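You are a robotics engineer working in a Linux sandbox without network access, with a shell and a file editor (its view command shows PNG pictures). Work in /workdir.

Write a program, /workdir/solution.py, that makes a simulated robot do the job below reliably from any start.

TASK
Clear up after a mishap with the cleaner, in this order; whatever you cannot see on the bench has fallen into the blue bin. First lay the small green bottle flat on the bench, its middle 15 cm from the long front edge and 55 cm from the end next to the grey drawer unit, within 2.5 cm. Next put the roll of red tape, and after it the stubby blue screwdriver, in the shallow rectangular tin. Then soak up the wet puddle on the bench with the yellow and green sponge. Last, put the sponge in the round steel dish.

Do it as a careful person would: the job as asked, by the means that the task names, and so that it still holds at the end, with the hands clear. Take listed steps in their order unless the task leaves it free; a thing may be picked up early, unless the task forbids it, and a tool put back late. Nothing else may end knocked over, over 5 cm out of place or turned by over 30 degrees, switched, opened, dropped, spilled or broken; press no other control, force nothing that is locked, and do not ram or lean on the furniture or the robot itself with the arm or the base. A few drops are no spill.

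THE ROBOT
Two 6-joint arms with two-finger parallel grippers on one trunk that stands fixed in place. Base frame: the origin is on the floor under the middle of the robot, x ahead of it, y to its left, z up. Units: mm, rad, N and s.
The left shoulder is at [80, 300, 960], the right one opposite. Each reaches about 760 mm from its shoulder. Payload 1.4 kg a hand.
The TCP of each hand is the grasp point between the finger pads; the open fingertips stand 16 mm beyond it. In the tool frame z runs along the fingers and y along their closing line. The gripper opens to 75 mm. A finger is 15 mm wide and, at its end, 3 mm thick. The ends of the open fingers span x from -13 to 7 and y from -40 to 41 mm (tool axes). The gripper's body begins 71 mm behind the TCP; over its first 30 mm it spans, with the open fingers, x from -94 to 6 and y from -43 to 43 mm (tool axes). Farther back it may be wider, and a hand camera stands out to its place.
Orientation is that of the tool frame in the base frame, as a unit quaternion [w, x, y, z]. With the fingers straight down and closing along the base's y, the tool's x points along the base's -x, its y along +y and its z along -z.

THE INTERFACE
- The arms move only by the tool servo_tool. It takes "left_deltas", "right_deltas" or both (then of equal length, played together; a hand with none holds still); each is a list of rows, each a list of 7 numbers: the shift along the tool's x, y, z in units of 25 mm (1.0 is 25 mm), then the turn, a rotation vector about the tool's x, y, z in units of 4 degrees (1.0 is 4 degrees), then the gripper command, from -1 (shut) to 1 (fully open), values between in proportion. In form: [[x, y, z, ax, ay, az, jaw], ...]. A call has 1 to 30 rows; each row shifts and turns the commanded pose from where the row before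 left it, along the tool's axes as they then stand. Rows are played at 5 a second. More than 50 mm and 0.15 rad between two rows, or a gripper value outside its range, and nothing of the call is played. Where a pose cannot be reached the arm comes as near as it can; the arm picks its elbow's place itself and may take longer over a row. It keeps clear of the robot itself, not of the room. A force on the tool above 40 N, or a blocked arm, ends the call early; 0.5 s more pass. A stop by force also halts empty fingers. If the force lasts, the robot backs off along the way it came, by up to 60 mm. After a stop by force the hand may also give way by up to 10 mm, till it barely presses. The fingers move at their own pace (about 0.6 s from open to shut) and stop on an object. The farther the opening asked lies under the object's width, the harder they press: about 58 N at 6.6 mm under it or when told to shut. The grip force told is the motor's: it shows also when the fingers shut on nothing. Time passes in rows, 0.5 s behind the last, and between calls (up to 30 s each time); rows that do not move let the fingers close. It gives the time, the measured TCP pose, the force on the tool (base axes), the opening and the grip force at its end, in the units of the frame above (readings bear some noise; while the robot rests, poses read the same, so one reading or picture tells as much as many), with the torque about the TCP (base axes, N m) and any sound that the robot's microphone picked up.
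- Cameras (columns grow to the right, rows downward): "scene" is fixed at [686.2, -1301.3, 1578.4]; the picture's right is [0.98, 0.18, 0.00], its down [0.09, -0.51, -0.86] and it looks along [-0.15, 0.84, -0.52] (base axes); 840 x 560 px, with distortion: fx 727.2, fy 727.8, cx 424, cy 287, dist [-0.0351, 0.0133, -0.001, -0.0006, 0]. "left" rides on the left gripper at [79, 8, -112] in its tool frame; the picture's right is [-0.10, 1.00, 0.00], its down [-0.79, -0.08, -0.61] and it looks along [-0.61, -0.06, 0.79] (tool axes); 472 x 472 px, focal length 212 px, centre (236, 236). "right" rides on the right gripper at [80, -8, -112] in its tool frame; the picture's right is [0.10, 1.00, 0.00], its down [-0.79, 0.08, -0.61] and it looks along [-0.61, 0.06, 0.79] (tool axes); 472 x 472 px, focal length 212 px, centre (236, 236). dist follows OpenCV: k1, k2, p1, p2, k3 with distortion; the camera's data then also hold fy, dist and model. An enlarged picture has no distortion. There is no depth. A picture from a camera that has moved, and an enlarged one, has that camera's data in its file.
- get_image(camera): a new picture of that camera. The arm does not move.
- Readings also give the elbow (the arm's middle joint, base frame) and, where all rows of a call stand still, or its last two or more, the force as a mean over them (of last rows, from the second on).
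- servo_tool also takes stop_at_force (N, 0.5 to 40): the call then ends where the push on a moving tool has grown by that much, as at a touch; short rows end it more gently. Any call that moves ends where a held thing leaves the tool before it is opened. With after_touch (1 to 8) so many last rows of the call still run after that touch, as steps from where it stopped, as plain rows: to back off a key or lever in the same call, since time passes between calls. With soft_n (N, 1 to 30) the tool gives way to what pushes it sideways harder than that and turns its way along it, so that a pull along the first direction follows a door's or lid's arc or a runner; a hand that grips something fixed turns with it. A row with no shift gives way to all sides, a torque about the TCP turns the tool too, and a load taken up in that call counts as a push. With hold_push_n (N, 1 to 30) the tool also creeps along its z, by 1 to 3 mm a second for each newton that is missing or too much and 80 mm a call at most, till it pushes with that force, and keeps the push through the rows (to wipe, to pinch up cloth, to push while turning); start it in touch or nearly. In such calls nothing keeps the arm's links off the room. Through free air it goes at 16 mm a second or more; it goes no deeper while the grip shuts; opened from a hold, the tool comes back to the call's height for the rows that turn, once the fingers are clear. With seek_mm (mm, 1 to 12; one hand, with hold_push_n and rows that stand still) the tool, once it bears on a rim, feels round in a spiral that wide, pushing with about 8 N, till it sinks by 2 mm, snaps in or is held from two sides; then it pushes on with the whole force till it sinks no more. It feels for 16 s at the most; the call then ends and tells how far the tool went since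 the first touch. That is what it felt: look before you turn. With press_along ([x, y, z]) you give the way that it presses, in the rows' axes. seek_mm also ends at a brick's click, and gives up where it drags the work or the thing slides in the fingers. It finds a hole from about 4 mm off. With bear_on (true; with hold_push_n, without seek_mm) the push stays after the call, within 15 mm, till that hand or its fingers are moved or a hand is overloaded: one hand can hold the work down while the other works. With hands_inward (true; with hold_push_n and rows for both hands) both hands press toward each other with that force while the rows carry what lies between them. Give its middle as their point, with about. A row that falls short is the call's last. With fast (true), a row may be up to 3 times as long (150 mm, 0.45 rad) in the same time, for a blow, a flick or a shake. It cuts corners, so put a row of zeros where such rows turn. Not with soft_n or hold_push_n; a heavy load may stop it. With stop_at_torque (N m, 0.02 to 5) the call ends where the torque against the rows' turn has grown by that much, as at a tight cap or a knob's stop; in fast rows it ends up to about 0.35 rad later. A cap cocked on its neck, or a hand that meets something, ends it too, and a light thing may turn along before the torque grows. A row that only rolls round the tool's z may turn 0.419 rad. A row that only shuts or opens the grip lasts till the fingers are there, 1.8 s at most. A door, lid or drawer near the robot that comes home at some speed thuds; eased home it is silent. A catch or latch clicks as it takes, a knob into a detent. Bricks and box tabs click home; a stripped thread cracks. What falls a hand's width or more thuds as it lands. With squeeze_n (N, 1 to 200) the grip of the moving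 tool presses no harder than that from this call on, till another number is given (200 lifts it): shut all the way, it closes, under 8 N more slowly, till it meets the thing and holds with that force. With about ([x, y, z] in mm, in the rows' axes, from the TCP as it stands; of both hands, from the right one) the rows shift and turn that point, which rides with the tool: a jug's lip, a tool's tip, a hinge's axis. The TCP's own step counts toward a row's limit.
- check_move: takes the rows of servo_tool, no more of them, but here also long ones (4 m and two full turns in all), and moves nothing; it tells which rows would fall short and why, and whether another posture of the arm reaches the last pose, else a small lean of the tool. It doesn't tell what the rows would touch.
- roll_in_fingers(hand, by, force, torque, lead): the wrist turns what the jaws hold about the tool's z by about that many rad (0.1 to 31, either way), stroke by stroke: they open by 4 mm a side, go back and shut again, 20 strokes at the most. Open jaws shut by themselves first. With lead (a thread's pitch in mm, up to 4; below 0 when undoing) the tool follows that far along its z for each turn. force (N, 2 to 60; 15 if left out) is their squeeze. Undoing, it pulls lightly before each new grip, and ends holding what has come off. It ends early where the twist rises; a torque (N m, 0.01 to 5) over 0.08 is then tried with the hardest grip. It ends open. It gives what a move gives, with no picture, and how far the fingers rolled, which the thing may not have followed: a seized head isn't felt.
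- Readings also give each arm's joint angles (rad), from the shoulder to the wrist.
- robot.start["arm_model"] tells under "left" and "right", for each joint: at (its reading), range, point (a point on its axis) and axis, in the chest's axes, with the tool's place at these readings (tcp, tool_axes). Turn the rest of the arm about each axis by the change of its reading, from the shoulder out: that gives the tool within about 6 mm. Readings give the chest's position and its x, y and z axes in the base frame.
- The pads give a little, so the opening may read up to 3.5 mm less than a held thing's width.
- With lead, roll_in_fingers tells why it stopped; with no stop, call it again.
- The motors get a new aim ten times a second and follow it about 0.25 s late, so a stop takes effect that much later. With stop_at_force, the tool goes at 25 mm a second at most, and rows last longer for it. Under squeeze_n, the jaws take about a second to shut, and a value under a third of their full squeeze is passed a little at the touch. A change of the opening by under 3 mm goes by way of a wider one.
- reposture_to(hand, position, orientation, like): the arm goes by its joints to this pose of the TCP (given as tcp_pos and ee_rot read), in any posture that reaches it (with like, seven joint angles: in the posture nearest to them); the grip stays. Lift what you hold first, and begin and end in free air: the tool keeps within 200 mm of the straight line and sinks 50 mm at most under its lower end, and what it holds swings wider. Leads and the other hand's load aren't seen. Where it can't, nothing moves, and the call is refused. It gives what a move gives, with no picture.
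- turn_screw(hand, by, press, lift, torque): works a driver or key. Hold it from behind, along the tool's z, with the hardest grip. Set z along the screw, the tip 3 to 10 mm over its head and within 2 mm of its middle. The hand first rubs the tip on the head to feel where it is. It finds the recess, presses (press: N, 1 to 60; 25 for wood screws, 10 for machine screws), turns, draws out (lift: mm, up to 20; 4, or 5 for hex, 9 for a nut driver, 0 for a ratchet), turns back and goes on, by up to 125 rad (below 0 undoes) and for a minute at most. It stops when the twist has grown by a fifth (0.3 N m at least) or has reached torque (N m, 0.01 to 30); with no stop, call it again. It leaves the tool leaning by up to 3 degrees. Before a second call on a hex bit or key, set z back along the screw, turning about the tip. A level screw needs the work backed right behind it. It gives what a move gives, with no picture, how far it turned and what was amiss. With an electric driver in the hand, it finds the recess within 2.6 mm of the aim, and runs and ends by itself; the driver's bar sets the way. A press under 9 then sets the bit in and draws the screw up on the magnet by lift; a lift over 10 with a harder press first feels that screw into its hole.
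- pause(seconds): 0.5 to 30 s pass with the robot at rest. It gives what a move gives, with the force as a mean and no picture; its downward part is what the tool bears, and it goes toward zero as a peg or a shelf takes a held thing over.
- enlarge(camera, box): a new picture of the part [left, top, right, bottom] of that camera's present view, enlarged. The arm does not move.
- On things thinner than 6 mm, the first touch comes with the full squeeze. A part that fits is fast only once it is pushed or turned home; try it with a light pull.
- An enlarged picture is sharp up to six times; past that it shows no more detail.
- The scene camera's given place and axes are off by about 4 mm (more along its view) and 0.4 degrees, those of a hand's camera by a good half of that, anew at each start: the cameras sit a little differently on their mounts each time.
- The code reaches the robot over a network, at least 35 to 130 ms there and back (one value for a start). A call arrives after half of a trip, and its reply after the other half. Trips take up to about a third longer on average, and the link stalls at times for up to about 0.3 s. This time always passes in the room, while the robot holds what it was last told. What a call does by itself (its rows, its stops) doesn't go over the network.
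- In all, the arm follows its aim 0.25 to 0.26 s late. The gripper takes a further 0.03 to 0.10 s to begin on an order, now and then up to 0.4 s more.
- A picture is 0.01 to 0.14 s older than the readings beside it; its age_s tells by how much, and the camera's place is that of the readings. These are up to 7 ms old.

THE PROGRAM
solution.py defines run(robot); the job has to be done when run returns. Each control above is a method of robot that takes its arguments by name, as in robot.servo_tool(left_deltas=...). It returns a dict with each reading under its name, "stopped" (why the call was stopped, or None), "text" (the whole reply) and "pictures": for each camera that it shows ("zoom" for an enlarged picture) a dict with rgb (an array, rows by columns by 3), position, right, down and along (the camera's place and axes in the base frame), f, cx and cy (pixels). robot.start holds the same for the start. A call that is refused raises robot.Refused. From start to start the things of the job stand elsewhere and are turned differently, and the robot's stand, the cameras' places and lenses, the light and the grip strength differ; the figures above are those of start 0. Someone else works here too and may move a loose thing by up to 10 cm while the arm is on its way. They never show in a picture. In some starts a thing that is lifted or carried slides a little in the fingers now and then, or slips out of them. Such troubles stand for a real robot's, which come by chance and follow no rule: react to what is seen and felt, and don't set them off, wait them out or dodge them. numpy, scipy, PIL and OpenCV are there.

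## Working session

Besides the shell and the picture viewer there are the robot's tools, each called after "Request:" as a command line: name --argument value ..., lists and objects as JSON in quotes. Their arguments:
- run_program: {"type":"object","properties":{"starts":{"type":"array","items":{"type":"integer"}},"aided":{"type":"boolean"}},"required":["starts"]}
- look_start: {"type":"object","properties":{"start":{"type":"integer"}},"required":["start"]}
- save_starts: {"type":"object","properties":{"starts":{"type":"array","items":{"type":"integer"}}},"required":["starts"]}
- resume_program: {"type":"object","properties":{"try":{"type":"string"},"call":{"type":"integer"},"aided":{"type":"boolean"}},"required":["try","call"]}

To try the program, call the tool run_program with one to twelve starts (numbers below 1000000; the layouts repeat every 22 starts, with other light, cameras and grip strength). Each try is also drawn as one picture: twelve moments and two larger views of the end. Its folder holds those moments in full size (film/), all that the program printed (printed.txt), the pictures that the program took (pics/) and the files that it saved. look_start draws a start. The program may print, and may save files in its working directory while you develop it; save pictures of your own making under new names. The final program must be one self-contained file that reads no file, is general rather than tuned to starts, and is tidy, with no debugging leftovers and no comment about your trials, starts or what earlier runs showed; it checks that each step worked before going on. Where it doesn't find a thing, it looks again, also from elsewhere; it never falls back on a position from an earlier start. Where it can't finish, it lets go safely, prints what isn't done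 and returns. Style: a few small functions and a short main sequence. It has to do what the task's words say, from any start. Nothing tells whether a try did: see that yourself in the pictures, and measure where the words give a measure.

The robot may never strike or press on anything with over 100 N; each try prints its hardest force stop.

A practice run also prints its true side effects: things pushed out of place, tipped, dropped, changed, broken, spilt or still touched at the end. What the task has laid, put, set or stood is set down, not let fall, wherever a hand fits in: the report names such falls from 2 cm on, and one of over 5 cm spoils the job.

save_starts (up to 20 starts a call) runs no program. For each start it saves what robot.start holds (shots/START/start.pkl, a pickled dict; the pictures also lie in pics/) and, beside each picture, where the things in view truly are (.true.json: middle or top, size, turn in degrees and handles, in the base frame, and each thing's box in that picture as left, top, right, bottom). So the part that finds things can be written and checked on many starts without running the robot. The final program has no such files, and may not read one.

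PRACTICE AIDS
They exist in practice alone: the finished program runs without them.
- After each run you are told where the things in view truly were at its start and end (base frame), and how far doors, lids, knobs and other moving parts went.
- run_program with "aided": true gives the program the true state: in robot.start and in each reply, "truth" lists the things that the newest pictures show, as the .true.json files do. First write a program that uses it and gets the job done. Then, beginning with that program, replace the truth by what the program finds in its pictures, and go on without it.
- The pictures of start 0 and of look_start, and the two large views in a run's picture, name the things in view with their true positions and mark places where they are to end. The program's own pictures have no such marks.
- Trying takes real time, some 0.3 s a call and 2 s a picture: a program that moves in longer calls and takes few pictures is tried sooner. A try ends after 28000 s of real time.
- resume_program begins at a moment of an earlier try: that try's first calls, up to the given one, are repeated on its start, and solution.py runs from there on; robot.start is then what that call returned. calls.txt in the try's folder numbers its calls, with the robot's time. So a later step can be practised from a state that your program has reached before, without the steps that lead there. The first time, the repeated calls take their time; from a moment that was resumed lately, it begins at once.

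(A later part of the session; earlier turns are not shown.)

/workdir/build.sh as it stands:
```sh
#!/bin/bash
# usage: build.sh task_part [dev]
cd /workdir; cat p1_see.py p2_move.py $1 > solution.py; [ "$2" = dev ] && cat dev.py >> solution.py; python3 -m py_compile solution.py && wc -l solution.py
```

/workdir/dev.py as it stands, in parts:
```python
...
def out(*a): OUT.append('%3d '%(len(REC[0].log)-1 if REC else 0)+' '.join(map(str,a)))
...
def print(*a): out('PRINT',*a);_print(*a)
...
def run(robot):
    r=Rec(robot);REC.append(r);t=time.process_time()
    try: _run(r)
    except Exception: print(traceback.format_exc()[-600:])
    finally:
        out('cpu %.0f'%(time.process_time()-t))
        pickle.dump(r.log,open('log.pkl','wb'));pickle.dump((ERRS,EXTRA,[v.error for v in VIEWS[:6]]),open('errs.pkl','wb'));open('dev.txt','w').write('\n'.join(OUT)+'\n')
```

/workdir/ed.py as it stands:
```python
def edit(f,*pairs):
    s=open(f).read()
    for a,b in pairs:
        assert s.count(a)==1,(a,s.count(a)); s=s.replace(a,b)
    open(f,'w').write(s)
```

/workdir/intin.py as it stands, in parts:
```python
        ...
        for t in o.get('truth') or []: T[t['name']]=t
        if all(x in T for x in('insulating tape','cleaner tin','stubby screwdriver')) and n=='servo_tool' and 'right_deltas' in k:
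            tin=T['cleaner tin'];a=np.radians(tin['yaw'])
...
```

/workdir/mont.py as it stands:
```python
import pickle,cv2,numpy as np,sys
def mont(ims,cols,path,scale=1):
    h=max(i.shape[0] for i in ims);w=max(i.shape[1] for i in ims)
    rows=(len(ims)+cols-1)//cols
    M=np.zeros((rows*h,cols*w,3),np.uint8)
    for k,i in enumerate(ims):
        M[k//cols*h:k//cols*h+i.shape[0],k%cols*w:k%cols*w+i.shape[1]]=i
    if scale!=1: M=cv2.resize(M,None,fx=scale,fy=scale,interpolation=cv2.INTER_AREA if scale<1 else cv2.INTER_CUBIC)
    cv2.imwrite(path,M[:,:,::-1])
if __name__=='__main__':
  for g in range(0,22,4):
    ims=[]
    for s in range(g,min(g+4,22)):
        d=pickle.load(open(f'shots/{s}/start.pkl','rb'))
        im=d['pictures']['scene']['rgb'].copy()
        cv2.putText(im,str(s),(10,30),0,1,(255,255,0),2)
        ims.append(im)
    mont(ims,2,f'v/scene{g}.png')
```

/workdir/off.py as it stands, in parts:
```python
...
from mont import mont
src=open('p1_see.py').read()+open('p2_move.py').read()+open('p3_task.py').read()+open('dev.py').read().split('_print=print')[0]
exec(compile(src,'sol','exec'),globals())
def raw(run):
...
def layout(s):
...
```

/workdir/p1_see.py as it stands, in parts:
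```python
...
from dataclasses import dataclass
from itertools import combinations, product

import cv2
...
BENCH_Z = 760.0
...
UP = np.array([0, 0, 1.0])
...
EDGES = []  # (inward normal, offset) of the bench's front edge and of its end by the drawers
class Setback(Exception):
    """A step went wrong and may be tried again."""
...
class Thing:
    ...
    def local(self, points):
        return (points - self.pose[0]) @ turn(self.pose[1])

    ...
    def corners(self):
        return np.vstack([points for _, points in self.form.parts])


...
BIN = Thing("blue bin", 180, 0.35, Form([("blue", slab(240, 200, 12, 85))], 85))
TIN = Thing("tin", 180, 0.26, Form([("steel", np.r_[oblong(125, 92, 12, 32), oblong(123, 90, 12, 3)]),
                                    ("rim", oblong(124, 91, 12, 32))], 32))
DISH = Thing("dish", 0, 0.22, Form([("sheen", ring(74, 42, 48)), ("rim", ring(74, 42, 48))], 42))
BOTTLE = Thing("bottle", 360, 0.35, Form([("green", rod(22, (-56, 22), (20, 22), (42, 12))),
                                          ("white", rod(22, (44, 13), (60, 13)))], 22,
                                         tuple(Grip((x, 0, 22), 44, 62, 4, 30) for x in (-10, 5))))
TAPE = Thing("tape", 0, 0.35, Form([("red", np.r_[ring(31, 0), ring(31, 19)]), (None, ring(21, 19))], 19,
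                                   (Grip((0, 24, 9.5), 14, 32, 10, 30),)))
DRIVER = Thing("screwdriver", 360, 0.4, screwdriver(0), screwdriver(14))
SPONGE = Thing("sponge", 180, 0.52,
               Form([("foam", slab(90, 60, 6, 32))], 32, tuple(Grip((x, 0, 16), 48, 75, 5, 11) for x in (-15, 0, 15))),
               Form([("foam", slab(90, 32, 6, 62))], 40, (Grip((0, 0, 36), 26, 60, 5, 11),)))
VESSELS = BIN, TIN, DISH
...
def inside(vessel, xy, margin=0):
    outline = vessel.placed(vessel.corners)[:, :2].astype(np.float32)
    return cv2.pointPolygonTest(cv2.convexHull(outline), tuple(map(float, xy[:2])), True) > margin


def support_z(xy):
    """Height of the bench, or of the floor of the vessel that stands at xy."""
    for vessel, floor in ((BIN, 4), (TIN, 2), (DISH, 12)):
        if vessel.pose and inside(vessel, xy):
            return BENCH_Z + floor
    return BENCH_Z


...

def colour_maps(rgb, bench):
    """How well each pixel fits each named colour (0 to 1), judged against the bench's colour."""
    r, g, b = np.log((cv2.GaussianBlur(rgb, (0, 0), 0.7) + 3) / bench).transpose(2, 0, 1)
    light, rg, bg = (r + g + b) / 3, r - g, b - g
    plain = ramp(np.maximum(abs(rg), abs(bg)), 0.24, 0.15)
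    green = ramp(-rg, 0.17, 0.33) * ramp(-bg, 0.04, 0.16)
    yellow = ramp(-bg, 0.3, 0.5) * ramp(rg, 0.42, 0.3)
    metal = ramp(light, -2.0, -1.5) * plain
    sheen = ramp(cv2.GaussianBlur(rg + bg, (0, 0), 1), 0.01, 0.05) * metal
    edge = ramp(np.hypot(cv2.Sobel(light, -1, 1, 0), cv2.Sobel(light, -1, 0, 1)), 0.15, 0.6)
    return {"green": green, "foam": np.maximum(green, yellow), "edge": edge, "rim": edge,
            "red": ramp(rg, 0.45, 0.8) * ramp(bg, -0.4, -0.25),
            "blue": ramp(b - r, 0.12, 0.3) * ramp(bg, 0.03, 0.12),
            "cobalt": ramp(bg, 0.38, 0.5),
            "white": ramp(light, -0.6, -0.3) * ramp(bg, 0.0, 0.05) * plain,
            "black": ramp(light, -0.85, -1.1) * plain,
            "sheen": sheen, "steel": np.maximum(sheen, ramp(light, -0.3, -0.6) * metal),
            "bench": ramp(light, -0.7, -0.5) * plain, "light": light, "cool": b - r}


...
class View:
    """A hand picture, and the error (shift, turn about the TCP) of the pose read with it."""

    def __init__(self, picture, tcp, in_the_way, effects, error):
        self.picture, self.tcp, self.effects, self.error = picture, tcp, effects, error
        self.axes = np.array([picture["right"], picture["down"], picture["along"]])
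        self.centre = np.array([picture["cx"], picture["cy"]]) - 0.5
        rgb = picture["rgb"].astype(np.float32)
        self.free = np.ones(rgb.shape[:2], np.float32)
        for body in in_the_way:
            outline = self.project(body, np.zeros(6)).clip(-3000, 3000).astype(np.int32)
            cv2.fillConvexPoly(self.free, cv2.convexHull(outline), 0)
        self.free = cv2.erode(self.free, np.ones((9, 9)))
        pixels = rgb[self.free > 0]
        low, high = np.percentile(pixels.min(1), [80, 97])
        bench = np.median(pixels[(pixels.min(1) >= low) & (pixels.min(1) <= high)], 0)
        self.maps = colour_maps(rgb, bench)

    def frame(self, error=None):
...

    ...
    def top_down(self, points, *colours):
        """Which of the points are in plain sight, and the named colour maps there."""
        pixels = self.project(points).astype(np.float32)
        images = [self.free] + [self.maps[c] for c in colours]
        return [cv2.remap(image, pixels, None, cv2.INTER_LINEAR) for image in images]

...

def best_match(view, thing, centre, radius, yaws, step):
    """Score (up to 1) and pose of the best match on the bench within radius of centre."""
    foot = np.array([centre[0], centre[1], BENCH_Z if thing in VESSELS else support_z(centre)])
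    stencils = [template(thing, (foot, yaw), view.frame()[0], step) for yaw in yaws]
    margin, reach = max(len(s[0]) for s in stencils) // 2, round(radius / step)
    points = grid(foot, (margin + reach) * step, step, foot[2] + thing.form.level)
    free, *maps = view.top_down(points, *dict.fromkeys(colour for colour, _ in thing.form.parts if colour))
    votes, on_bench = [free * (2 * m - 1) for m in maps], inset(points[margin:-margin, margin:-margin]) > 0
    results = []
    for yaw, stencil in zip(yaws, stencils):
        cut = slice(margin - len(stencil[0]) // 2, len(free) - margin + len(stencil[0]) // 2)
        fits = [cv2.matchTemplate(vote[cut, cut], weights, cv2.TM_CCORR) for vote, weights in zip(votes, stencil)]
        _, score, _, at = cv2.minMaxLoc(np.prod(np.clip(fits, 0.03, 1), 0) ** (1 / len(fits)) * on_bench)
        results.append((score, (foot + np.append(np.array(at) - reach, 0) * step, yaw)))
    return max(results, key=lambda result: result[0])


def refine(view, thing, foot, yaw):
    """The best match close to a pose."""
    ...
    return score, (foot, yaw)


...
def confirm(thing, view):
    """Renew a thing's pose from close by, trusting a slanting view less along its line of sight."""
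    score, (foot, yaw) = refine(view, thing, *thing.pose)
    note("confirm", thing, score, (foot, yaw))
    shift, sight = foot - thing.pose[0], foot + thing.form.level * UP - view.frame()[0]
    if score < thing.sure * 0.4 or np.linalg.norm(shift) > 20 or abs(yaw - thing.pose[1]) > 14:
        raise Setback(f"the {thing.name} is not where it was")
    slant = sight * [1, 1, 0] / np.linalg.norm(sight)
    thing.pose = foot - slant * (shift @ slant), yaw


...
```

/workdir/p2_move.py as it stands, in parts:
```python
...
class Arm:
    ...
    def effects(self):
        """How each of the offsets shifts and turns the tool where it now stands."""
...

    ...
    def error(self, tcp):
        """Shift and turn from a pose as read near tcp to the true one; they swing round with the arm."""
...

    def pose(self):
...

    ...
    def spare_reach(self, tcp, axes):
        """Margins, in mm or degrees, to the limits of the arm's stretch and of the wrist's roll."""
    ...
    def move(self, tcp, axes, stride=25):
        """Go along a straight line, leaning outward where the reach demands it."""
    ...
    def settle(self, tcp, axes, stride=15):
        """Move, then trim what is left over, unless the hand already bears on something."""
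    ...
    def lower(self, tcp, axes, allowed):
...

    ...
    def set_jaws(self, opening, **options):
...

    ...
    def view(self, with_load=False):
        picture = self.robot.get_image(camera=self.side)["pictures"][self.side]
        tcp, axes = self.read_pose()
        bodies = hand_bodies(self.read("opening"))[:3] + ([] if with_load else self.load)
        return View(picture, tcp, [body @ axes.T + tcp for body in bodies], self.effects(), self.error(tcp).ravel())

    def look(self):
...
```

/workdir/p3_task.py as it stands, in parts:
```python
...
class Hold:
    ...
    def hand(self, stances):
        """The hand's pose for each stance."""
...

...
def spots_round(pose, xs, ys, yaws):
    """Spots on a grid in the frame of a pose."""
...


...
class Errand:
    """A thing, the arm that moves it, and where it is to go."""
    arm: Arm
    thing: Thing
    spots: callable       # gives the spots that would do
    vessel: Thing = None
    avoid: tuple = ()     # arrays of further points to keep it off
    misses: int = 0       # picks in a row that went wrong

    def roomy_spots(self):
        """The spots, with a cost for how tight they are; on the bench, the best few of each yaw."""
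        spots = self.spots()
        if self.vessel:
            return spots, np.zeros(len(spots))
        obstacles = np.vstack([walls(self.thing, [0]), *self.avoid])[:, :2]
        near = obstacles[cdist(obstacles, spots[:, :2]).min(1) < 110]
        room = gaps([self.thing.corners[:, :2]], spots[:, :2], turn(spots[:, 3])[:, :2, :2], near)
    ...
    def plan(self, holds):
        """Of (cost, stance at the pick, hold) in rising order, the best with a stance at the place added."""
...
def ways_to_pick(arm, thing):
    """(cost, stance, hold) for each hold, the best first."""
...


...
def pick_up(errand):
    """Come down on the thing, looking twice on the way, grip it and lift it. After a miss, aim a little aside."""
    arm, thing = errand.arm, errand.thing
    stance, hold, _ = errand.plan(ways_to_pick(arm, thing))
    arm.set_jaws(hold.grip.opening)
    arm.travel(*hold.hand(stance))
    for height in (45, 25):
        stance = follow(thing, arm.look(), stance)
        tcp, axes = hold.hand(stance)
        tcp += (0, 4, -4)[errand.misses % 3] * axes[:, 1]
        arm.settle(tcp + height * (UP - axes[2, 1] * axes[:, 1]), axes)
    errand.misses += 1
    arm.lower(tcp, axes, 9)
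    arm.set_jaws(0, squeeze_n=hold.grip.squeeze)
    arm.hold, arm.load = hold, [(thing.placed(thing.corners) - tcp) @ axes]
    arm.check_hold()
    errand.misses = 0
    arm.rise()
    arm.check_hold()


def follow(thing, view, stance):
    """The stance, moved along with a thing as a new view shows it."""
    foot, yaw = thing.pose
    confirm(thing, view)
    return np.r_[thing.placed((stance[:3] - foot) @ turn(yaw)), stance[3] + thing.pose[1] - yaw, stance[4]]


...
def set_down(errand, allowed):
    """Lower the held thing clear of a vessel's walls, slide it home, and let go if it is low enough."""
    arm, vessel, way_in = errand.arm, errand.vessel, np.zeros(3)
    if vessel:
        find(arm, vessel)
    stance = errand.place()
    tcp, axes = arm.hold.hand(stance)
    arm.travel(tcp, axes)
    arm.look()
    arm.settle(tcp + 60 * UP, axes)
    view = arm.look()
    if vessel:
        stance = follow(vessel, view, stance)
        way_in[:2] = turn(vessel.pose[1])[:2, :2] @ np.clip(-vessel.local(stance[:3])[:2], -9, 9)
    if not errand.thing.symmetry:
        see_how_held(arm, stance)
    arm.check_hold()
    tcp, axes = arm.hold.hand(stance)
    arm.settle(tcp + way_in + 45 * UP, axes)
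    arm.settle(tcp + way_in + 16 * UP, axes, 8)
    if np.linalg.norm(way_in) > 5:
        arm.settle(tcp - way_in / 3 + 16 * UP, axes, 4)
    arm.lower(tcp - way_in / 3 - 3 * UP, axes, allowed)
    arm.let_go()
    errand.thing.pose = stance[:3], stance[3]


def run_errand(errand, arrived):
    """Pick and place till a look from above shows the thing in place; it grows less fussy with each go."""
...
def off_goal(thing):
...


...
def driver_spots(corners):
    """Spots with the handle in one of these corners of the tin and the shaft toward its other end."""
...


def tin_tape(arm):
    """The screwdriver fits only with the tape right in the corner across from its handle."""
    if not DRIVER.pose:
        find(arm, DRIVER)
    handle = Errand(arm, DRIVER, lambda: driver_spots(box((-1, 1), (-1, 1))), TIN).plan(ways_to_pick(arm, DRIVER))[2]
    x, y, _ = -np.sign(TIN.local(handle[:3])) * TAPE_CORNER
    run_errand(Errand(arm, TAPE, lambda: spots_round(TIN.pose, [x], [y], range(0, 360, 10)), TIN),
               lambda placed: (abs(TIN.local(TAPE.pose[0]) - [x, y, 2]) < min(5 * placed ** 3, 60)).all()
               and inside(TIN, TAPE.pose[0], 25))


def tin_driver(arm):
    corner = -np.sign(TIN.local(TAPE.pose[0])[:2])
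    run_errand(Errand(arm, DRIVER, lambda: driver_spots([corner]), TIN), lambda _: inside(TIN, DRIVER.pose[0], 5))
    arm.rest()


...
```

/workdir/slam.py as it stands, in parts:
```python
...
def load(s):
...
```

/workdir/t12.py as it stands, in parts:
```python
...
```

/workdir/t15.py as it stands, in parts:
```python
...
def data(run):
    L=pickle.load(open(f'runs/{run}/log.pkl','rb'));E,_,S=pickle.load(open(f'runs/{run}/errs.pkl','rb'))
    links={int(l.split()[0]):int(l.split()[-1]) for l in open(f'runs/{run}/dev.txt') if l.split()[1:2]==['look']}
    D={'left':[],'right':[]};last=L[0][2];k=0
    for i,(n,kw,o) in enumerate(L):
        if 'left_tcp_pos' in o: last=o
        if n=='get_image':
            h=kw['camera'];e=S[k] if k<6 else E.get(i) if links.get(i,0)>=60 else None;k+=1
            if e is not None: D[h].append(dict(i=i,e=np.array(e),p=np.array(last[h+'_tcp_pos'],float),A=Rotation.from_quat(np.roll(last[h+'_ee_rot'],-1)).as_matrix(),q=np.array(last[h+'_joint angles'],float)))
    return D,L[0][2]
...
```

```bash
cd /workdir && cp p1_see.py p2_move.py p3_task.py old/ && cat ed.py && python3 - <<'E'
from ed import edit
edit('p1_see.py',
("from itertools import combinations, product\n","from functools import lru_cache\nfrom itertools import combinations, product\n"),
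("((BIN, 4), (TIN, 2), (DISH, 12))","((BIN, 4), (TIN, 4), (DISH, 12))"),
("""def colour_maps(rgb, bench):
    \"\"\"How well each pixel fits each named colour (0 to 1), judged against the bench's colour.\"\"\"
    r, g, b = np.log((cv2.GaussianBlur(rgb, (0, 0), 0.7) + 3) / bench).transpose(2, 0, 1)
""","""@lru_cache(8)
def colour_maps(view):
    \"\"\"How well each pixel fits each named colour (0 to 1), judged against the bench's colour.\"\"\"
    rgb = cv2.GaussianBlur(view.picture["rgb"].astype(np.float32), (0, 0), 0.7)
    r, g, b = np.log((rgb + 3) / view.bench).transpose(2, 0, 1)
"""),
("def __init__(self, picture, tcp, in_the_way, effects, error):","def __init__(self, picture, tcp, in_the_way, effects, error, earlier):"),
("""        rgb = picture["rgb"].astype(np.float32)
        self.free = np.ones(rgb.shape[:2], np.float32)
""","""        self.free = np.ones(picture["rgb"].shape[:2], np.float32)
"""),
("""        pixels = rgb[self.free > 0]
""","""        pixels = picture["rgb"][self.free > 0].astype(np.float32)
"""),
("""        bench = np.median(pixels[(pixels.min(1) >= low) & (pixels.min(1) <= high)], 0)
        self.maps = colour_maps(rgb, bench)
""","""        self.bench = np.median(pixels[(pixels.min(1) >= low) & (pixels.min(1) <= high)], 0)
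        if earlier and np.ptp(np.log(self.bench / earlier[-1].bench)) > 0.1:  # no bench in sight
            self.bench = 0.8 * earlier[-1].bench
"""),
("[self.maps[c] for c in colours]","[colour_maps(self)[c] for c in colours]"),
("""def best_match(view""","""def over_bin_wall(eye, points):
    \"\"\"Which points in the bin its walls don't hide from eye.\"\"\"
    *size, rim = BIN.corners.max(0)
    part = np.minimum((BENCH_Z + rim - points[..., 2:]) / (eye[2] - points[..., 2:]), 1)
    return (abs(BIN.local(points + part * (eye - points))[..., :2]) < size).all(-1)


def best_match(view"""),
("""    votes, on_bench = [free""","""    if thing not in VESSELS and inside(BIN, foot):
        free *= over_bin_wall(view.frame()[0], points)
    votes, on_bench = [free"""),
("""    shift, sight = foot - thing.pose[0], foot + thing.form.level * UP - view.frame()[0]
    if score""","""    sight = foot + thing.form.level * UP - view.frame()[0]
    slant = sight * [1, 1, 0] / np.linalg.norm(sight)
    shift = (np.eye(3) - np.outer(slant, slant)) @ (foot - thing.pose[0])
    if score"""),
("""    slant = sight * [1, 1, 0] / np.linalg.norm(sight)
    thing.pose = foot - slant * (shift @ slant), yaw
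""","""    thing.pose = thing.pose[0] + shift, yaw
"""))
edit('p2_move.py',
("""        return View(picture, tcp, [body @ axes.T + tcp for body in bodies], self.effects(), self.error(tcp).ravel())
""","""        bodies = [body @ axes.T + tcp for body in bodies]
        return View(picture, tcp, bodies, self.effects(), self.error(tcp).ravel(), self.views)
"""))
E
cat off.py | head -40
```

```text
def edit(f,*pairs):
    s=open(f).read()
    for a,b in pairs:
        assert s.count(a)==1,(a,s.count(a)); s=s.replace(a,b)
    open(f,'w').write(s)
"""offline harness"""
import pickle,sys,os,time,types,json,glob,builtins
import numpy as np
from mont import mont
src=open('p1_see.py').read()+open('p2_move.py').read()+open('p3_task.py').read()+open('dev.py').read().split('_print=print')[0]
exec(compile(src,'sol','exec'),globals())
def raw(run):
    L=pickle.load(open(f'runs/{run}/log.pkl','rb'));last=L[0][2];out=[];T=truth(last.get('truth',[]))
    for i,(n,k,o) in enumerate(L):
        if 'left_tcp_pos' in o: last=o
        T={**T,**truth(o.get('truth') or [])}
        if n=='get_image':
            h=k['camera'];p=np.array(last[h+'_tcp_pos'],float);A=Rotation.from_quat(np.roll(last[h+'_ee_rot'],-1)).as_matrix()
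            out.append(types.SimpleNamespace(i=i,side=h,picture=o['pictures'][h],tcp=p,axes=A,bodies=[b@A.T+p for b in hand_bodies(last[h+'_opening'])[:3]],T=T))
    return out
def rgb_top(v,pts):
    px=v.project(pts).astype(np.float32)
    return cv2.remap(v.picture['rgb'],px,None,cv2.INTER_LINEAR),cv2.remap(v.free,px,None,cv2.INTER_LINEAR)
def layout(s):
    T={}
    for f in glob.glob(f'shots/{s}/pics/*.true.json'):
        t=json.load(open(f));T.update(truth(t if isinstance(t,list) else t['things']))
    B=T[BIN][0]*[1,1,0]
    rel={BOTTLE:([-36,-49],104),TAPE:([21,12],0),DRIVER:([-60,64],-90)}
    for th in THINGS:
        c,yaw=(B[:2]+rel[th][0],rel[th][1]) if th in rel else T[th][:2]
        th.pose=(np.array([c[0],c[1],764. if th in rel else 760.]),yaw)
    EDGES[:]=[(np.array([1.,0,0]),B[0]-140),(np.array([0,-1.,0]),-(B[1]+760))]
    robot=types.SimpleNamespace(start=pickle.load(open(f'shots/{s}/start.pkl','rb')))
    g=grid(B+[-69,302,0],42,2,760).reshape(-1,3);puddle=g[np.linalg.norm((g-B-[-69,302,760])/[27,41,1],axis=1)<1]
    return Arm(robot,'left'),Arm(robot,'right'),B,puddle
```

```bash
cd /workdir && export OMP_NUM_THREADS=1 OPENBLAS_NUM_THREADS=1 && cat > t20.py <<'E'
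from off import *
import re
for run in sys.argv[1:]:
    R={r.i:r for r in raw(run)};ERR=pickle.load(open(f'runs/{run}/errs.pkl','rb'))[0]
    early=[View(R[i].picture,R[i].tcp,R[i].bodies,None,np.zeros(6),[]) for i in sorted(R)[:3]]
    B=[r.T[BIN] for r in R.values() if BIN in r.T][0];EDGES[:]=[(np.array([1.,0,0]),B[0][0]-140),(np.array([0,-1.,0]),-(B[0][1]+760))]
    print(run)
    for l in open(f'runs/{run}/dev.txt'):
        w=l.split()
        if w[1]=='confirm' and w[2] in('bottle','tape','screwdriver'):
            r=R[int(w[0])];th={'bottle':BOTTLE,'tape':TAPE,'screwdriver':DRIVER}[w[2]]
            BIN.pose=(np.r_[r.T[BIN][0][:2],760],r.T[BIN][1])
            v=View(r.picture,r.tcp,r.bodies,None,ERR[r.i],early);c=r.T[th]
            sc,(f,yaw)=refine(v,th,np.r_[c[0][:2],764],c[1])
            print(' ',r.i,w[2][:3],'old',w[3],re.sub(' +',' ',l.split('err')[1].split('z')[0]),'new %.2f'%sc,(f-c[0])[:2].round(),'%.0f'%(yaw-c[1]))
E
python3 t20.py 013_start7 013_start16 013_start9 013_start0
```

```text
013_start7
  53 bot old 0.43  [-3. -1.] -0  new 0.43 [-3. -1.] 0
  55 bot old 0.21  [-8. 19.] -0  new 0.22 [-4.  3.] 0
  62 bot old 0.43  [-3. -3.] -0  new 0.43 [-2. -4.] 0
  64 bot old 0.25  [-3. -2.] -0  new 0.25 [-3. -2.] 0
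  90 tap old 0.89  [0. 0.] 0  new 0.89 [0. 0.] 0
  93 tap old 0.83  [0. 1.] 0  new 0.83 [0. 1.] 0
  122 scr old 0.31  [-1. 11.] 0  new 0.31 [ 0. 10.] 0
  128 scr old 0.35  [-5. 28.] 5  new 0.36 [-5. 29.] 5
  136 scr old 0.35  [-1. 7.] 0  new 0.36 [0. 8.] 0
  142 scr old 0.39  [-3. -1.] 4  new 0.37 [-2. -1.] 4
013_start16
  54 bot old 0.60  [ 4. -1.] 1  new 0.58 [ 4. -1.] 0
  56 bot old 0.43  [ 4. -2.] 1  new 0.43 [ 3. -1.] 0
  90 tap old 0.89  [6. 0.] 0  new 0.89 [6. 0.] 0
  92 tap old 0.84  [6. 1.] 0  new 0.85 [6. 0.] 0
  127 scr old 0.50  [2. 8.] 1  new 0.49 [2. 8.] 0
  129 scr old 0.39  [-3. 16.] 4  new 0.39 [-2. 16.] 4
013_start9
  47 bot old 0.58  [1. 0.] -0  new 0.57 [1. 0.] 0
  49 bot old 0.42  [ 0. -0.] -0  new 0.42 [0. 0.] 0
  74 tap old 0.89  [1. 0.] 0  new 0.89 [1. 0.] 0
  76 tap old 0.81  [1. 1.] 0  new 0.82 [1. 1.] 0
  107 scr old 0.44  [1. 2.] 2  new 0.44 [1. 2.] 2
  109 scr old 0.39  [1. 3.] 2  new 0.39 [0. 3.] 4
013_start0
  52 bot old 0.42  [-1. 1.] -0  new 0.42 [-1.  2.] 0
  55 bot old 0.20  [-2. 8.] -0  new 0.22 [-1.  4.] 0
  81 tap old 0.87  [-1. 2.] 0  new 0.87 [-1.  2.] 0
  87 tap old 0.84  [-1. 3.] 0  new 0.84 [-1.  3.] 0
  127 scr old 0.41  [-1. 12.] 0  new 0.41 [-1. 12.] 2
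  129 scr old 0.42  [-4. 7.] 4  new 0.43 [-3.  7.] 4
```

```bash
cd /workdir && python3 - <<'E'
from ed import edit
edit('p3_task.py',
("""    avoid: tuple = ()     # arrays of further points to keep it off
""","""    avoid: tuple = ()     # arrays of further points to keep it off
    slide: float = 12     # how high it is while it slides home in the vessel
"""),
("""    arm.lower(tcp, axes, 9)
    arm.set_jaws(0,""","""    arm.lower(tcp, axes, 9)
    if thing is SPONGE and abs(stance[4]) > 12:
        draw_nearer(arm, thing)
    arm.set_jaws(0,"""),
("""def follow(thing""","""def draw_nearer(arm, thing):
    \"\"\"Rolled jaws would tip a sponge at the limit of reach, so the open hand rakes it in.\"\"\"
    tcp, axes = arm.pose()
    across = axes[:, 1] * [1, 1, 0]
    arm.move(tcp + 55 * across * np.sign((arm.shoulder - tcp) @ across), axes, 6)
    raise Setback(f"the {thing.name} had to be drawn nearer")


def follow(thing"""),
("""    arm.settle(tcp + way_in + 16 * UP, axes, 8)
    if np.linalg.norm(way_in) > 5:
        arm.settle(tcp - way_in / 3 + 16 * UP, axes, 4)
""","""    arm.settle(tcp + way_in + (errand.slide + 3) * UP, axes, 8)
    if np.linalg.norm(way_in) > 5:
        arm.settle(tcp - way_in / 3 + (errand.slide - 3) * UP, axes, 4)
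"""),
("[x, y, 2])","[x, y, 4])"),
("""    run_errand(Errand(arm, DRIVER, lambda: driver_spots([corner]), TIN), lambda _: inside(TIN, DRIVER.pose[0], 5))
""","""    run_errand(Errand(arm, DRIVER, lambda: driver_spots([corner]), TIN, slide=21),
               lambda _: inside(TIN, DRIVER.pose[0], 5))
"""))
E
grep -n "SPONGE\b" p3_task.py | head -20; cat t16.py | head -30
```

```text
141:                              (DISH, left, VIEWS[3:]), (SPONGE, left, [VIEWS[0], *VIEWS[3:]])):
174:    if thing is SPONGE and abs(stance[4]) > 12:
285:    run_errand(Errand(arm, SPONGE, lambda: spots, avoid=(puddle[::10],)), lambda _: off_goal(SPONGE) > 170)
321:    arm, stance, cover = errand.arm, errand.place(), 0.6 * SPONGE.corners.max(0)[:2]
351:    errand, wet = Errand(arm, SPONGE, lambda: spots), puddle
355:                find(arm, SPONGE)
367:    run_errand(Errand(arm, SPONGE, lambda: spots_round(DISH.pose, [0], [0], range(0, 360, 10)), DISH),
368:               lambda _: inside(DISH, SPONGE.pose[0], 45))
exec(open('t12.py').read().split('for s in range')[0])
for s in range(int(sys.argv[1]),22,2):
    left,right,B,puddle=layout(s);line=[];p=SPONGE.pose
    clear_sponge_away(left,puddle);lay_bottle(right,puddle)
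    print(s,p[0][:2],'%.0f'%(p[1]%180),' | '.join(line),flush=True)
```

```bash
cd /workdir && export OMP_NUM_THREADS=1 OPENBLAS_NUM_THREADS=1 && cat > t21.py <<'E'
from off import *
for s in range(22):
    left,right,B,puddle=layout(s)
    spots = spots_round((puddle.mean(0), 0), [0], [0], range(0, 360, 10))
    w=ways_to_pick(left,SPONGE);st,h,pl=Errand(left,SPONGE,lambda:spots).plan(w)
    c=[x[0] for x in w if x[2] is h][0]
    print(s,SPONGE.pose[0][:2],'%.0f'%(SPONGE.pose[1]%180),'off goal %.0f'%off_goal(SPONGE),'cost %.1f'%c,h.grip.point[0],h.pitch,'roll',st[4],'sp %.0f'%left.spare_reach(*h.hand(st))[0],'dish',DISH.pose[0][:2],'tin',TIN.pose[0][:2],'B',B[:2])
E
python3 t21.py
```

```text
0 [658. 113.] 94 off goal 114 cost 91.4 15 40 roll 15.0 sp -6 dish [616. 317.] tin [ 603. -484.] B [ 570. -180.]
1 [619.  39.] 177 off goal 89 cost 2.4 0 40 roll 0.0 sp 20 dish [478. 295.] tin [ 510. -471.] B [ 520. -180.]
2 [630.  97.] 138 off goal 101 cost 2.0 0 40 roll 0.0 sp 31 dish [451. 340.] tin [ 528. -404.] B [ 520. -130.]
3 [650.  59.] 174 off goal 123 cost 2.5 0 45 roll 0.0 sp 22 dish [488. 329.] tin [ 551. -479.] B [ 520. -180.]
4 [591.  75.] 12 off goal 111 cost 4.2 0 35 roll 0.0 sp 29 dish [397. 353.] tin [ 526. -332.] B [ 470. -130.]
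5 [570. 119.] 89 off goal 98 cost 4.4 0 30 roll 3.0 sp 13 dish [492. 338.] tin [ 465. -489.] B [ 520. -180.]
6 [644.  67.] 168 off goal 115 cost 2.8 0 45 roll 0.0 sp 34 dish [528. 433.] tin [ 473. -377.] B [ 520. -130.]
7 [688.  18.] 149 off goal 109 cost 6.7 15 50 roll 0.0 sp 8 dish [619. 375.] tin [ 499. -388.] B [ 570. -180.]
8 [613.  32.] 176 off goal 83 cost 2.4 0 40 roll 0.0 sp 22 dish [531. 366.] tin [ 439. -474.] B [ 520. -180.]
9 [596.  52.] 93 off goal 118 cost 6.7 0 50 roll 3.0 sp 7 dish [496. 314.] tin [ 480. -546.] B [ 470. -180.]
10 [641.  84.] 172 off goal 111 cost 2.2 0 40 roll 0.0 sp 23 dish [489. 352.] tin [ 546. -459.] B [ 520. -130.]
11 [688.  33.] 140 off goal 108 cost 6.9 15 50 roll 0.0 sp 7 dish [581. 340.] tin [ 500. -438.] B [ 570. -180.]
12 [629.  56.] 168 off goal 102 cost 2.1 0 40 roll 0.0 sp 25 dish [505. 322.] tin [ 528. -557.] B [ 520. -180.]
13 [584.  48.] 119 off goal 106 cost 1.9 0 35 roll 0.0 sp 25 dish [412. 316.] tin [ 423. -523.] B [ 470. -180.]
14 [642. 110.] 12 off goal 101 cost 2.2 0 45 roll 0.0 sp 33 dish [586. 382.] tin [ 515. -372.] B [ 570. -180.]
15 [626.  96.] 146 off goal 97 cost 2.1 0 35 roll 0.0 sp 21 dish [493. 322.] tin [ 445. -399.] B [ 520. -130.]
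16 [643.  -9.] 151 off goal 114 cost 2.7 0 50 roll 0.0 sp 23 dish [544. 269.] tin [ 566. -542.] B [ 520. -230.]
17 [564. 123.] 10 off goal 99 cost 1.5 0 25 roll 0.0 sp 41 dish [482. 284.] tin [ 439. -505.] B [ 520. -180.]
18 [649.  76.] 149 off goal 119 cost 2.2 0 45 roll 0.0 sp 33 dish [530. 336.] tin [ 479. -340.] B [ 520. -130.]
19 [592.  37.] 12 off goal 112 cost 2.7 0 40 roll 0.0 sp 24 dish [474. 340.] tin [ 485. -506.] B [ 470. -180.]
20 [588.  97.] 32 off goal 109 cost 6.0 -15 45 roll 0.0 sp 31 dish [517. 444.] tin [ 408. -447.] B [ 470. -130.]
21 [584. 115.] 19 off goal 101 cost 1.7 0 30 roll 0.0 sp 30 dish [533. 361.] tin [ 440. -525.] B [ 520. -180.]
```

```bash
cd /workdir && python3 - <<'E'
from ed import edit
edit('p3_task.py',
("""    if thing is SPONGE and abs(stance[4]) > 12:
""","""    if thing is SPONGE and abs(stance[4]) > 10 > arm.spare_reach(tcp, axes)[0]:
"""))
edit('dev.py',("out('cpu %.0f'%(time.process_time()-t))","out('cpu %.0f'%(time.process_time()-t),'MB',__import__('resource').getrusage(0).ru_maxrss//1024)"))
E
./build.sh p3_task.py dev
```

```text
1107 solution.py
```

Request:
run_program --starts '[44,66,38,47,49,54]' --aided true

```text
start 44: the program ran to its end; ended at 521 s after 316 calls; force stops 0; side effects: none; picture: runs/014_start44/film.png
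truly, at the start (base frame, mm): cleaner bottle middle [534.0, -229.0, 786.0], turned -166.0 degrees; wide bench top top [650.0, -120.0, 760.0], turned -90.0 degrees; insulating tape middle [591.0, -168.0, 773.0], turned -90.0 degrees; cleaner tin middle [603.0, -484.0, 776.0], turned -100.0 degrees; stubby screwdriver middle [510.0, -140.0, 780.0], turned -90.0 degrees; sponge middle [658.0, 113.0, 776.0]; screw dish middle [616.0, 317.0, 781.0], turned -5.0 degrees; bottle cap middle [521.0, -179.0, 786.0], turned -166.0 degrees; steel bin middle [570.0, -180.0, 802.0], turned -90.0 degrees; core offcut middle [625.0, -261.0, 767.0], turned 8.0 degrees; core offcut middle [564.0, -90.0, 767.0], turned 109.0 degrees; core offcut middle [624.0, -96.0, 767.0], turned -71.0 degrees; choke core middle [756.0, -347.0, 778.0], turned -125.0 degrees; copper coil middle [752.0, -360.0, 778.0], turned -125.0 degrees; dust brush middle [750.0, 230.0, 768.0], turned -86.0 degrees; copper coil middle [766.0, -339.0, 778.0], turned -125.0 degrees
truly, at the end (base frame, mm): cleaner bottle middle [580.0, 26.0, 782.0], turned 106.0 degrees; wide bench top top [650.0, -120.0, 760.0], turned -90.0 degrees; insulating tape middle [602.0, -454.0, 773.0], turned -138.0 degrees; cleaner tin middle [609.0, -483.0, 776.0], turned -93.0 degrees; stubby screwdriver middle [620.0, -497.0, 788.0], turned 103.0 degrees; sponge middle [624.0, 319.0, 790.0]; screw dish middle [616.0, 317.0, 781.0], turned -5.0 degrees; core offcut middle [625.0, -262.0, 767.0], turned 8.0 degrees; steel bin middle [570.0, -180.0, 802.0], turned -90.0 degrees; scrap scale tare button middle [754.0, 410.0, 779.0], slid to -0.0 (shut 0.0, open 2.0); copper coil middle [752.0, -360.0, 778.0], turned -125.0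 degrees; choke core middle [765.0, -442.0, 778.0], turned -70.0 degrees; choke core middle [756.0, -347.0, 778.0], turned -125.0 degrees; copper coil middle [765.0, -429.0, 778.0], turned -70.0 degrees; copper coil middle [773.0, -452.0, 778.0], turned -70.0 degrees; copper coil middle [766.0, -339.0, 778.0], turned -125.0 degrees
truly, parts that move: scrap scale tare button slides from 0 (shut) to 2 (open) mm: -0 at the start, -0 to -0 on the way, -0 at the end; supply rocker switch turns from -11 (shut) to 11 (open) degrees: -11 at the start, -11 to -11 on the way, -11 at the end; supply fan wheel turns from 0 (shut) to 360 (open) degrees: 0 at the start, 0 to 0 on the way, 0 at the end
Trying again, because the sponge had to be drawn nearer.
Trying again, because the sponge had to be drawn nearer.
Trying again, because the sponge had to be drawn nearer.

start 66: the program ran to its end; ended at 487 s after 315 calls; force stops 0; side effects: none; picture: runs/014_start66/film.png
truly, at the start (base frame, mm): cleaner bottle middle [534.0, -229.0, 786.0], turned -166.0 degrees; wide bench top top [650.0, -120.0, 760.0], turned -90.0 degrees; insulating tape middle [591.0, -168.0, 773.0], turned -90.0 degrees; cleaner tin middle [603.0, -484.0, 776.0], turned -100.0 degrees; stubby screwdriver middle [510.0, -140.0, 780.0], turned -90.0 degrees; sponge middle [658.0, 113.0, 776.0]; screw dish middle [616.0, 317.0, 781.0], turned -5.0 degrees; bottle cap middle [521.0, -179.0, 786.0], turned -166.0 degrees; steel bin middle [570.0, -180.0, 802.0], turned -90.0 degrees; core offcut middle [625.0, -261.0, 767.0], turned 8.0 degrees; core offcut middle [564.0, -90.0, 767.0], turned 109.0 degrees; core offcut middle [624.0, -96.0, 767.0], turned -71.0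 degrees; choke core middle [756.0, -347.0, 778.0], turned -125.0 degrees; copper coil middle [752.0, -360.0, 778.0], turned -125.0 degrees; dust brush middle [750.0, 230.0, 768.0], turned -86.0 degrees; copper coil middle [766.0, -339.0, 778.0], turned -125.0 degrees
truly, at the end (base frame, mm): cleaner bottle middle [574.0, 34.0, 782.0], turned 94.0 degrees; wide bench top top [650.0, -120.0, 760.0], turned -90.0 degrees; insulating tape middle [595.0, -444.0, 773.0], turned -143.0 degrees; cleaner tin middle [605.0, -474.0, 776.0], turned -96.0 degrees; stubby screwdriver middle [600.0, -483.0, 788.0], turned 120.0 degrees; sponge middle [618.0, 320.0, 790.0]; screw dish middle [616.0, 317.0, 781.0], turned -5.0 degrees; core offcut middle [624.0, -261.0, 767.0], turned 8.0 degrees; steel bin middle [569.0, -180.0, 802.0], turned -90.0 degrees; scrap scale tare button middle [754.0, 410.0, 779.0], slid to -0.0 (shut 0.0, open 2.0); copper coil middle [752.0, -360.0, 778.0], turned -125.0 degrees; choke core middle [765.0, -442.0, 778.0], turned -70.0 degrees; choke core middle [756.0, -347.0, 778.0], turned -125.0 degrees; copper coil middle [765.0, -429.0, 778.0], turned -70.0 degrees; copper coil middle [773.0, -452.0, 778.0], turned -70.0 degrees; copper coil middle [766.0, -339.0, 778.0], turned -125.0 degrees
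truly, parts that move: scrap scale tare button slides from 0 (shut) to 2 (open) mm: -0 at the start, -0 to -0 on the way, -0 at the end; supply rocker switch turns from -11 (shut) to 11 (open) degrees: -11 at the start, -11 to -11 on the way, -11 at the end; supply fan wheel turns from 0 (shut) to 360 (open) degrees: 0 at the start, 0 to 0 on the way, 0 at the end
Trying again, because the sponge had to be drawn nearer.
Trying again, because the sponge had to be drawn nearer.

start 38: the program ran to its end; ended at 427 s after 227 calls; force stops 0; side effects: none; picture: runs/014_start38/film.png
truly, at the start (base frame, mm): cleaner bottle middle [484.0, -279.0, 786.0], turned -166.0 degrees; wide bench top top [600.0, -170.0, 760.0], turned -90.0 degrees; insulating tape middle [541.0, -218.0, 773.0], turned -90.0 degrees; cleaner tin middle [566.0, -542.0, 776.0], turned 159.0 degrees; stubby screwdriver middle [460.0, -190.0, 780.0], turned -90.0 degrees; sponge middle [643.0, -9.0, 776.0]; screw dish middle [544.0, 269.0, 781.0], turned -73.0 degrees; bottle cap middle [471.0, -229.0, 786.0], turned -166.0 degrees; steel bin middle [520.0, -230.0, 802.0], turned -90.0 degrees; core offcut middle [575.0, -311.0, 767.0], turned 8.0 degrees; core offcut middle [514.0, -140.0, 767.0], turned 109.0 degrees; core offcut middle [574.0, -146.0, 767.0], turned -71.0 degrees; choke core middle [706.0, -397.0, 778.0], turned -125.0 degrees; copper coil middle [702.0, -410.0, 778.0], turned -125.0 degrees; dust brush middle [700.0, 180.0, 768.0], turned -86.0 degrees; copper coil middle [716.0, -389.0, 778.0], turned -125.0 degrees
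truly, at the end (base frame, mm): cleaner bottle middle [523.0, -6.0, 782.0], turned 115.0 degrees; insulating tape middle [602.0, -542.0, 773.0], turned 175.0 degrees; cleaner tin middle [572.0, -544.0, 776.0], turned 159.0 degrees; stubby screwdriver middle [556.0, -520.0, 796.0], turned -111.0 degrees; sponge middle [498.0, 465.0, 776.0]; screw dish middle [544.0, 269.0, 781.0], turned -73.0 degrees; choke core middle [715.0, -492.0, 778.0], turned -70.0 degrees; copper coil middle [715.0, -479.0, 778.0], turned -70.0 degrees; copper coil middle [702.0, -410.0, 778.0], turned -125.0 degrees; copper coil middle [723.0, -502.0, 778.0], turned -70.0 degrees; choke core middle [706.0, -397.0, 778.0], turned -125.0 degrees; copper coil middle [716.0, -389.0, 778.0], turned -125.0 degrees; steel yoke middle [744.0, -481.0, 778.0], turned -70.0 degrees; steel yoke middle [731.0, -415.0, 778.0], turned -125.0 degrees; hard disk middle [750.0, -605.0, 773.0], turned -84.0 degrees; steel bin middle [520.0, -230.0, 802.0], turned -90.0 degrees
truly, parts that move: scrap scale tare button slides from 0 (shut) to 2 (open) mm: -0 at the start, -0 to -0 on the way, -0 at the end; supply rocker switch turns from -11 (shut) to 11 (open) degrees: -11 at the start, -11 to -11 on the way, -11 at the end
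Trying again, because the tin is not where it was.
Trying again, because the tin is not where it was.
Trying again, because the tin is not where it was.
Trying again, because the tin is not where it was.
Trying again, because the tin is not where it was.
Trying again, because the tin is not where it was.
Trying again, because the tin is not where it was.
Trying again, because the tin is not where it was.
Trying again, because the tin is not where it was.
Trying again, because the tin is not where it was.
Stopped, because the screwdriver could not be put in its place. Not done: put the screwdriver in the tin, soak up the puddle, put the sponge in the dish, check the bottle.

start 47: the program ran to its end; ended at 368 s after 221 calls; force stops 0; side effects: none; picture: runs/014_start47/film.png
truly, at the start (base frame, mm): cleaner bottle middle [484.0, -229.0, 786.0], turned -166.0 degrees; insulating tape middle [541.0, -168.0, 773.0], turned -90.0 degrees; cleaner tin middle [551.0, -479.0, 776.0], turned -127.0 degrees; stubby screwdriver middle [460.0, -140.0, 780.0], turned -90.0 degrees; sponge middle [650.0, 59.0, 776.0]; screw dish middle [488.0, 329.0, 781.0], turned 11.0 degrees; bottle cap middle [471.0, -179.0, 786.0], turned -166.0 degrees; steel bin middle [520.0, -180.0, 802.0], turned -90.0 degrees; core offcut middle [575.0, -261.0, 767.0], turned 8.0 degrees; core offcut middle [514.0, -90.0, 767.0], turned 109.0 degrees; choke core middle [706.0, -347.0, 778.0], turned -125.0 degrees; copper coil middle [702.0, -360.0, 778.0], turned -125.0 degrees; copper coil middle [716.0, -339.0, 778.0], turned -125.0 degrees; dust brush middle [700.0, 230.0, 768.0], turned -86.0 degrees; steel yoke middle [731.0, -365.0, 778.0], turned -125.0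 degrees; copper coil middle [715.0, -429.0, 778.0], turned -70.0 degrees
truly, at the end (base frame, mm): cleaner bottle middle [527.0, 31.0, 782.0], turned 100.0 degrees; wide bench top top [600.0, -120.0, 760.0], turned -90.0 degrees; insulating tape middle [559.0, -447.0, 773.0], turned -50.0 degrees; cleaner tin middle [553.0, -478.0, 776.0], turned -123.0 degrees; stubby screwdriver middle [549.0, -493.0, 788.0], turned 87.0 degrees; sponge middle [490.0, 325.0, 790.0]; screw dish middle [488.0, 329.0, 781.0], turned 11.0 degrees; core offcut middle [575.0, -261.0, 767.0], turned 9.0 degrees; steel bin middle [520.0, -180.0, 802.0], turned -90.0 degrees; copper coil middle [702.0, -360.0, 778.0], turned -125.0 degrees; scrap scale tare button middle [704.0, 410.0, 779.0], slid to -0.0 (shut 0.0, open 2.0); choke core middle [706.0, -347.0, 778.0], turned -125.0 degrees; choke core middle [715.0, -442.0, 778.0], turned -70.0 degrees; copper coil middle [715.0, -429.0, 778.0], turned -70.0 degrees; copper coil middle [716.0, -339.0, 778.0], turned -125.0 degrees; copper coil middle [723.0, -452.0, 778.0], turned -70.0 degrees
truly, parts that move: supply rocker switch turns from -11 (shut) to 11 (open) degrees: -11 at the start, -11 to -11 on the way, -11 at the end; scrap scale tare button slides from 0 (shut) to 2 (open) mm: -0 at the start, -0 to -0 on the way, -0 at the end; dead supply fan wheel turns from 0 (shut) to 360 (open) degrees: 0 at the start, 0 to 0 on the way, 0 at the end; supply fan wheel turns from 0 (shut) to 360 (open) degrees: 0 at the start, 0 to 0 on the way, 0 at the end

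start 49: the program ran to its end; ended at 376 s after 220 calls; force stops 0; side effects: none; picture: runs/014_start49/film.png
truly, at the start (base frame, mm): cleaner bottle middle [484.0, -229.0, 786.0], turned -166.0 degrees; insulating tape middle [541.0, -168.0, 773.0], turned -90.0 degrees; cleaner tin middle [465.0, -489.0, 776.0], turned -113.0 degrees; stubby screwdriver middle [460.0, -140.0, 780.0], turned -90.0 degrees; sponge middle [570.0, 119.0, 776.0]; screw dish middle [492.0, 338.0, 781.0], turned 87.0 degrees; bottle cap middle [471.0, -179.0, 786.0], turned -166.0 degrees; steel bin middle [520.0, -180.0, 802.0], turned -90.0 degrees; core offcut middle [575.0, -261.0, 767.0], turned 8.0 degrees; core offcut middle [514.0, -90.0, 767.0], turned 109.0 degrees; core offcut middle [574.0, -96.0, 767.0], turned -71.0 degrees; choke core middle [706.0, -347.0, 778.0], turned -125.0 degrees; copper coil middle [702.0, -360.0, 778.0], turned -125.0 degrees; dust brush middle [700.0, 230.0, 768.0], turned -86.0 degrees; copper coil middle [716.0, -339.0, 778.0], turned -125.0 degrees; scrap scale tare button middle [704.0, 410.0, 779.0], slid to -0.0 (shut 0.0, open 2.0)
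truly, at the end (base frame, mm): cleaner bottle middle [537.0, 38.0, 782.0], turned 111.0 degrees; wide bench top top [600.0, -120.0, 760.0], turned -90.0 degrees; insulating tape middle [468.0, -523.0, 773.0], turned -141.0 degrees; cleaner tin middle [467.0, -492.0, 776.0], turned -110.0 degrees; stubby screwdriver middle [471.0, -475.0, 787.0], turned -67.0 degrees; sponge middle [490.0, 336.0, 790.0]; screw dish middle [492.0, 338.0, 781.0], turned 87.0 degrees; core offcut middle [575.0, -261.0, 767.0], turned 8.0 degrees; steel bin middle [520.0, -180.0, 802.0], turned -90.0 degrees; copper coil middle [702.0, -360.0, 778.0], turned -125.0 degrees; scrap scale tare button middle [704.0, 410.0, 779.0], slid to -0.0 (shut 0.0, open 2.0); choke core middle [706.0, -347.0, 778.0], turned -125.0 degrees; choke core middle [715.0, -442.0, 778.0], turned -70.0 degrees; copper coil middle [715.0, -429.0, 778.0], turned -70.0 degrees; copper coil middle [716.0, -339.0, 778.0], turned -125.0 degrees; copper coil middle [723.0, -452.0, 778.0], turned -70.0 degrees
truly, parts that move: scrap scale tare button slides from 0 (shut) to 2 (open) mm: -0 at the start, -0 to -0 on the way, -0 at the end; supply rocker switch turns from -11 (shut) to 11 (open) degrees: -11 at the start, -11 to -11 on the way, -11 at the end; supply fan wheel turns from 0 (shut) to 360 (open) degrees: 0 at the start, 0 to 0 on the way, 0 at the end
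Trying again, because the tape is not where it was.

start 54: the program ran to its end; ended at 380 s after 219 calls; force stops 0; side effects: none; picture: runs/014_start54/film.png
truly, at the start (base frame, mm): cleaner bottle middle [484.0, -179.0, 786.0], turned -166.0 degrees; insulating tape middle [541.0, -118.0, 773.0], turned -90.0 degrees; cleaner tin middle [546.0, -459.0, 776.0], turned -48.0 degrees; stubby screwdriver middle [460.0, -90.0, 780.0], turned -90.0 degrees; sponge middle [641.0, 84.0, 776.0]; screw dish middle [489.0, 352.0, 781.0], turned 47.0 degrees; bottle cap middle [471.0, -129.0, 786.0], turned -166.0 degrees; core offcut middle [575.0, -211.0, 767.0], turned 8.0 degrees; steel bin middle [520.0, -130.0, 802.0], turned -90.0 degrees; core offcut middle [514.0, -40.0, 767.0], turned 109.0 degrees; copper coil middle [702.0, -310.0, 778.0], turned -125.0 degrees; choke core middle [706.0, -297.0, 778.0], turned -125.0 degrees; dust brush middle [700.0, 280.0, 768.0], turned -86.0 degrees; core offcut middle [574.0, -46.0, 767.0], turned -71.0 degrees; copper coil middle [716.0, -289.0, 778.0], turned -125.0 degrees; copper coil middle [715.0, -379.0, 778.0], turned -70.0 degrees
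truly, at the end (base frame, mm): cleaner bottle middle [529.0, 88.0, 782.0], turned 109.0 degrees; wide bench top top [600.0, -70.0, 760.0], turned -90.0 degrees; insulating tape middle [553.0, -485.0, 773.0], turned -121.0 degrees; cleaner tin middle [542.0, -455.0, 776.0], turned -48.0 degrees; stubby screwdriver middle [532.0, -441.0, 787.0], turned -88.0 degrees; sponge middle [490.0, 352.0, 790.0]; screw dish middle [489.0, 352.0, 781.0], turned 47.0 degrees; core offcut middle [575.0, -211.0, 767.0], turned 8.0 degrees; choke core middle [715.0, -392.0, 778.0], turned -70.0 degrees; scrap scale tare button middle [704.0, 460.0, 779.0], slid to -0.0 (shut 0.0, open 2.0); copper coil middle [715.0, -379.0, 778.0], turned -70.0 degrees; copper coil middle [702.0, -310.0, 778.0], turned -125.0 degrees; steel bin middle [520.0, -130.0, 802.0], turned -90.0 degrees; copper coil middle [723.0, -402.0, 778.0], turned -70.0 degrees; choke core middle [706.0, -297.0, 778.0], turned -125.0 degrees; copper coil middle [716.0, -289.0, 778.0], turned -125.0 degrees
truly, parts that move: supply rocker switch turns from -11 (shut) to 11 (open) degrees: -11 at the start, -11 to -11 on the way, -11 at the end; dead supply fan wheel turns from 0 (shut) to 360 (open) degrees: 0 at the start, 0 to 0 on the way, 0 at the end; scrap scale tare button slides from 0 (shut) to 2 (open) mm: -0 at the start, -0 to -0 on the way, -0 at the end; supply fan wheel turns from 0 (shut) to 360 (open) degrees: 0 at the start, 0 to 0 on the way, 0 at the end
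```

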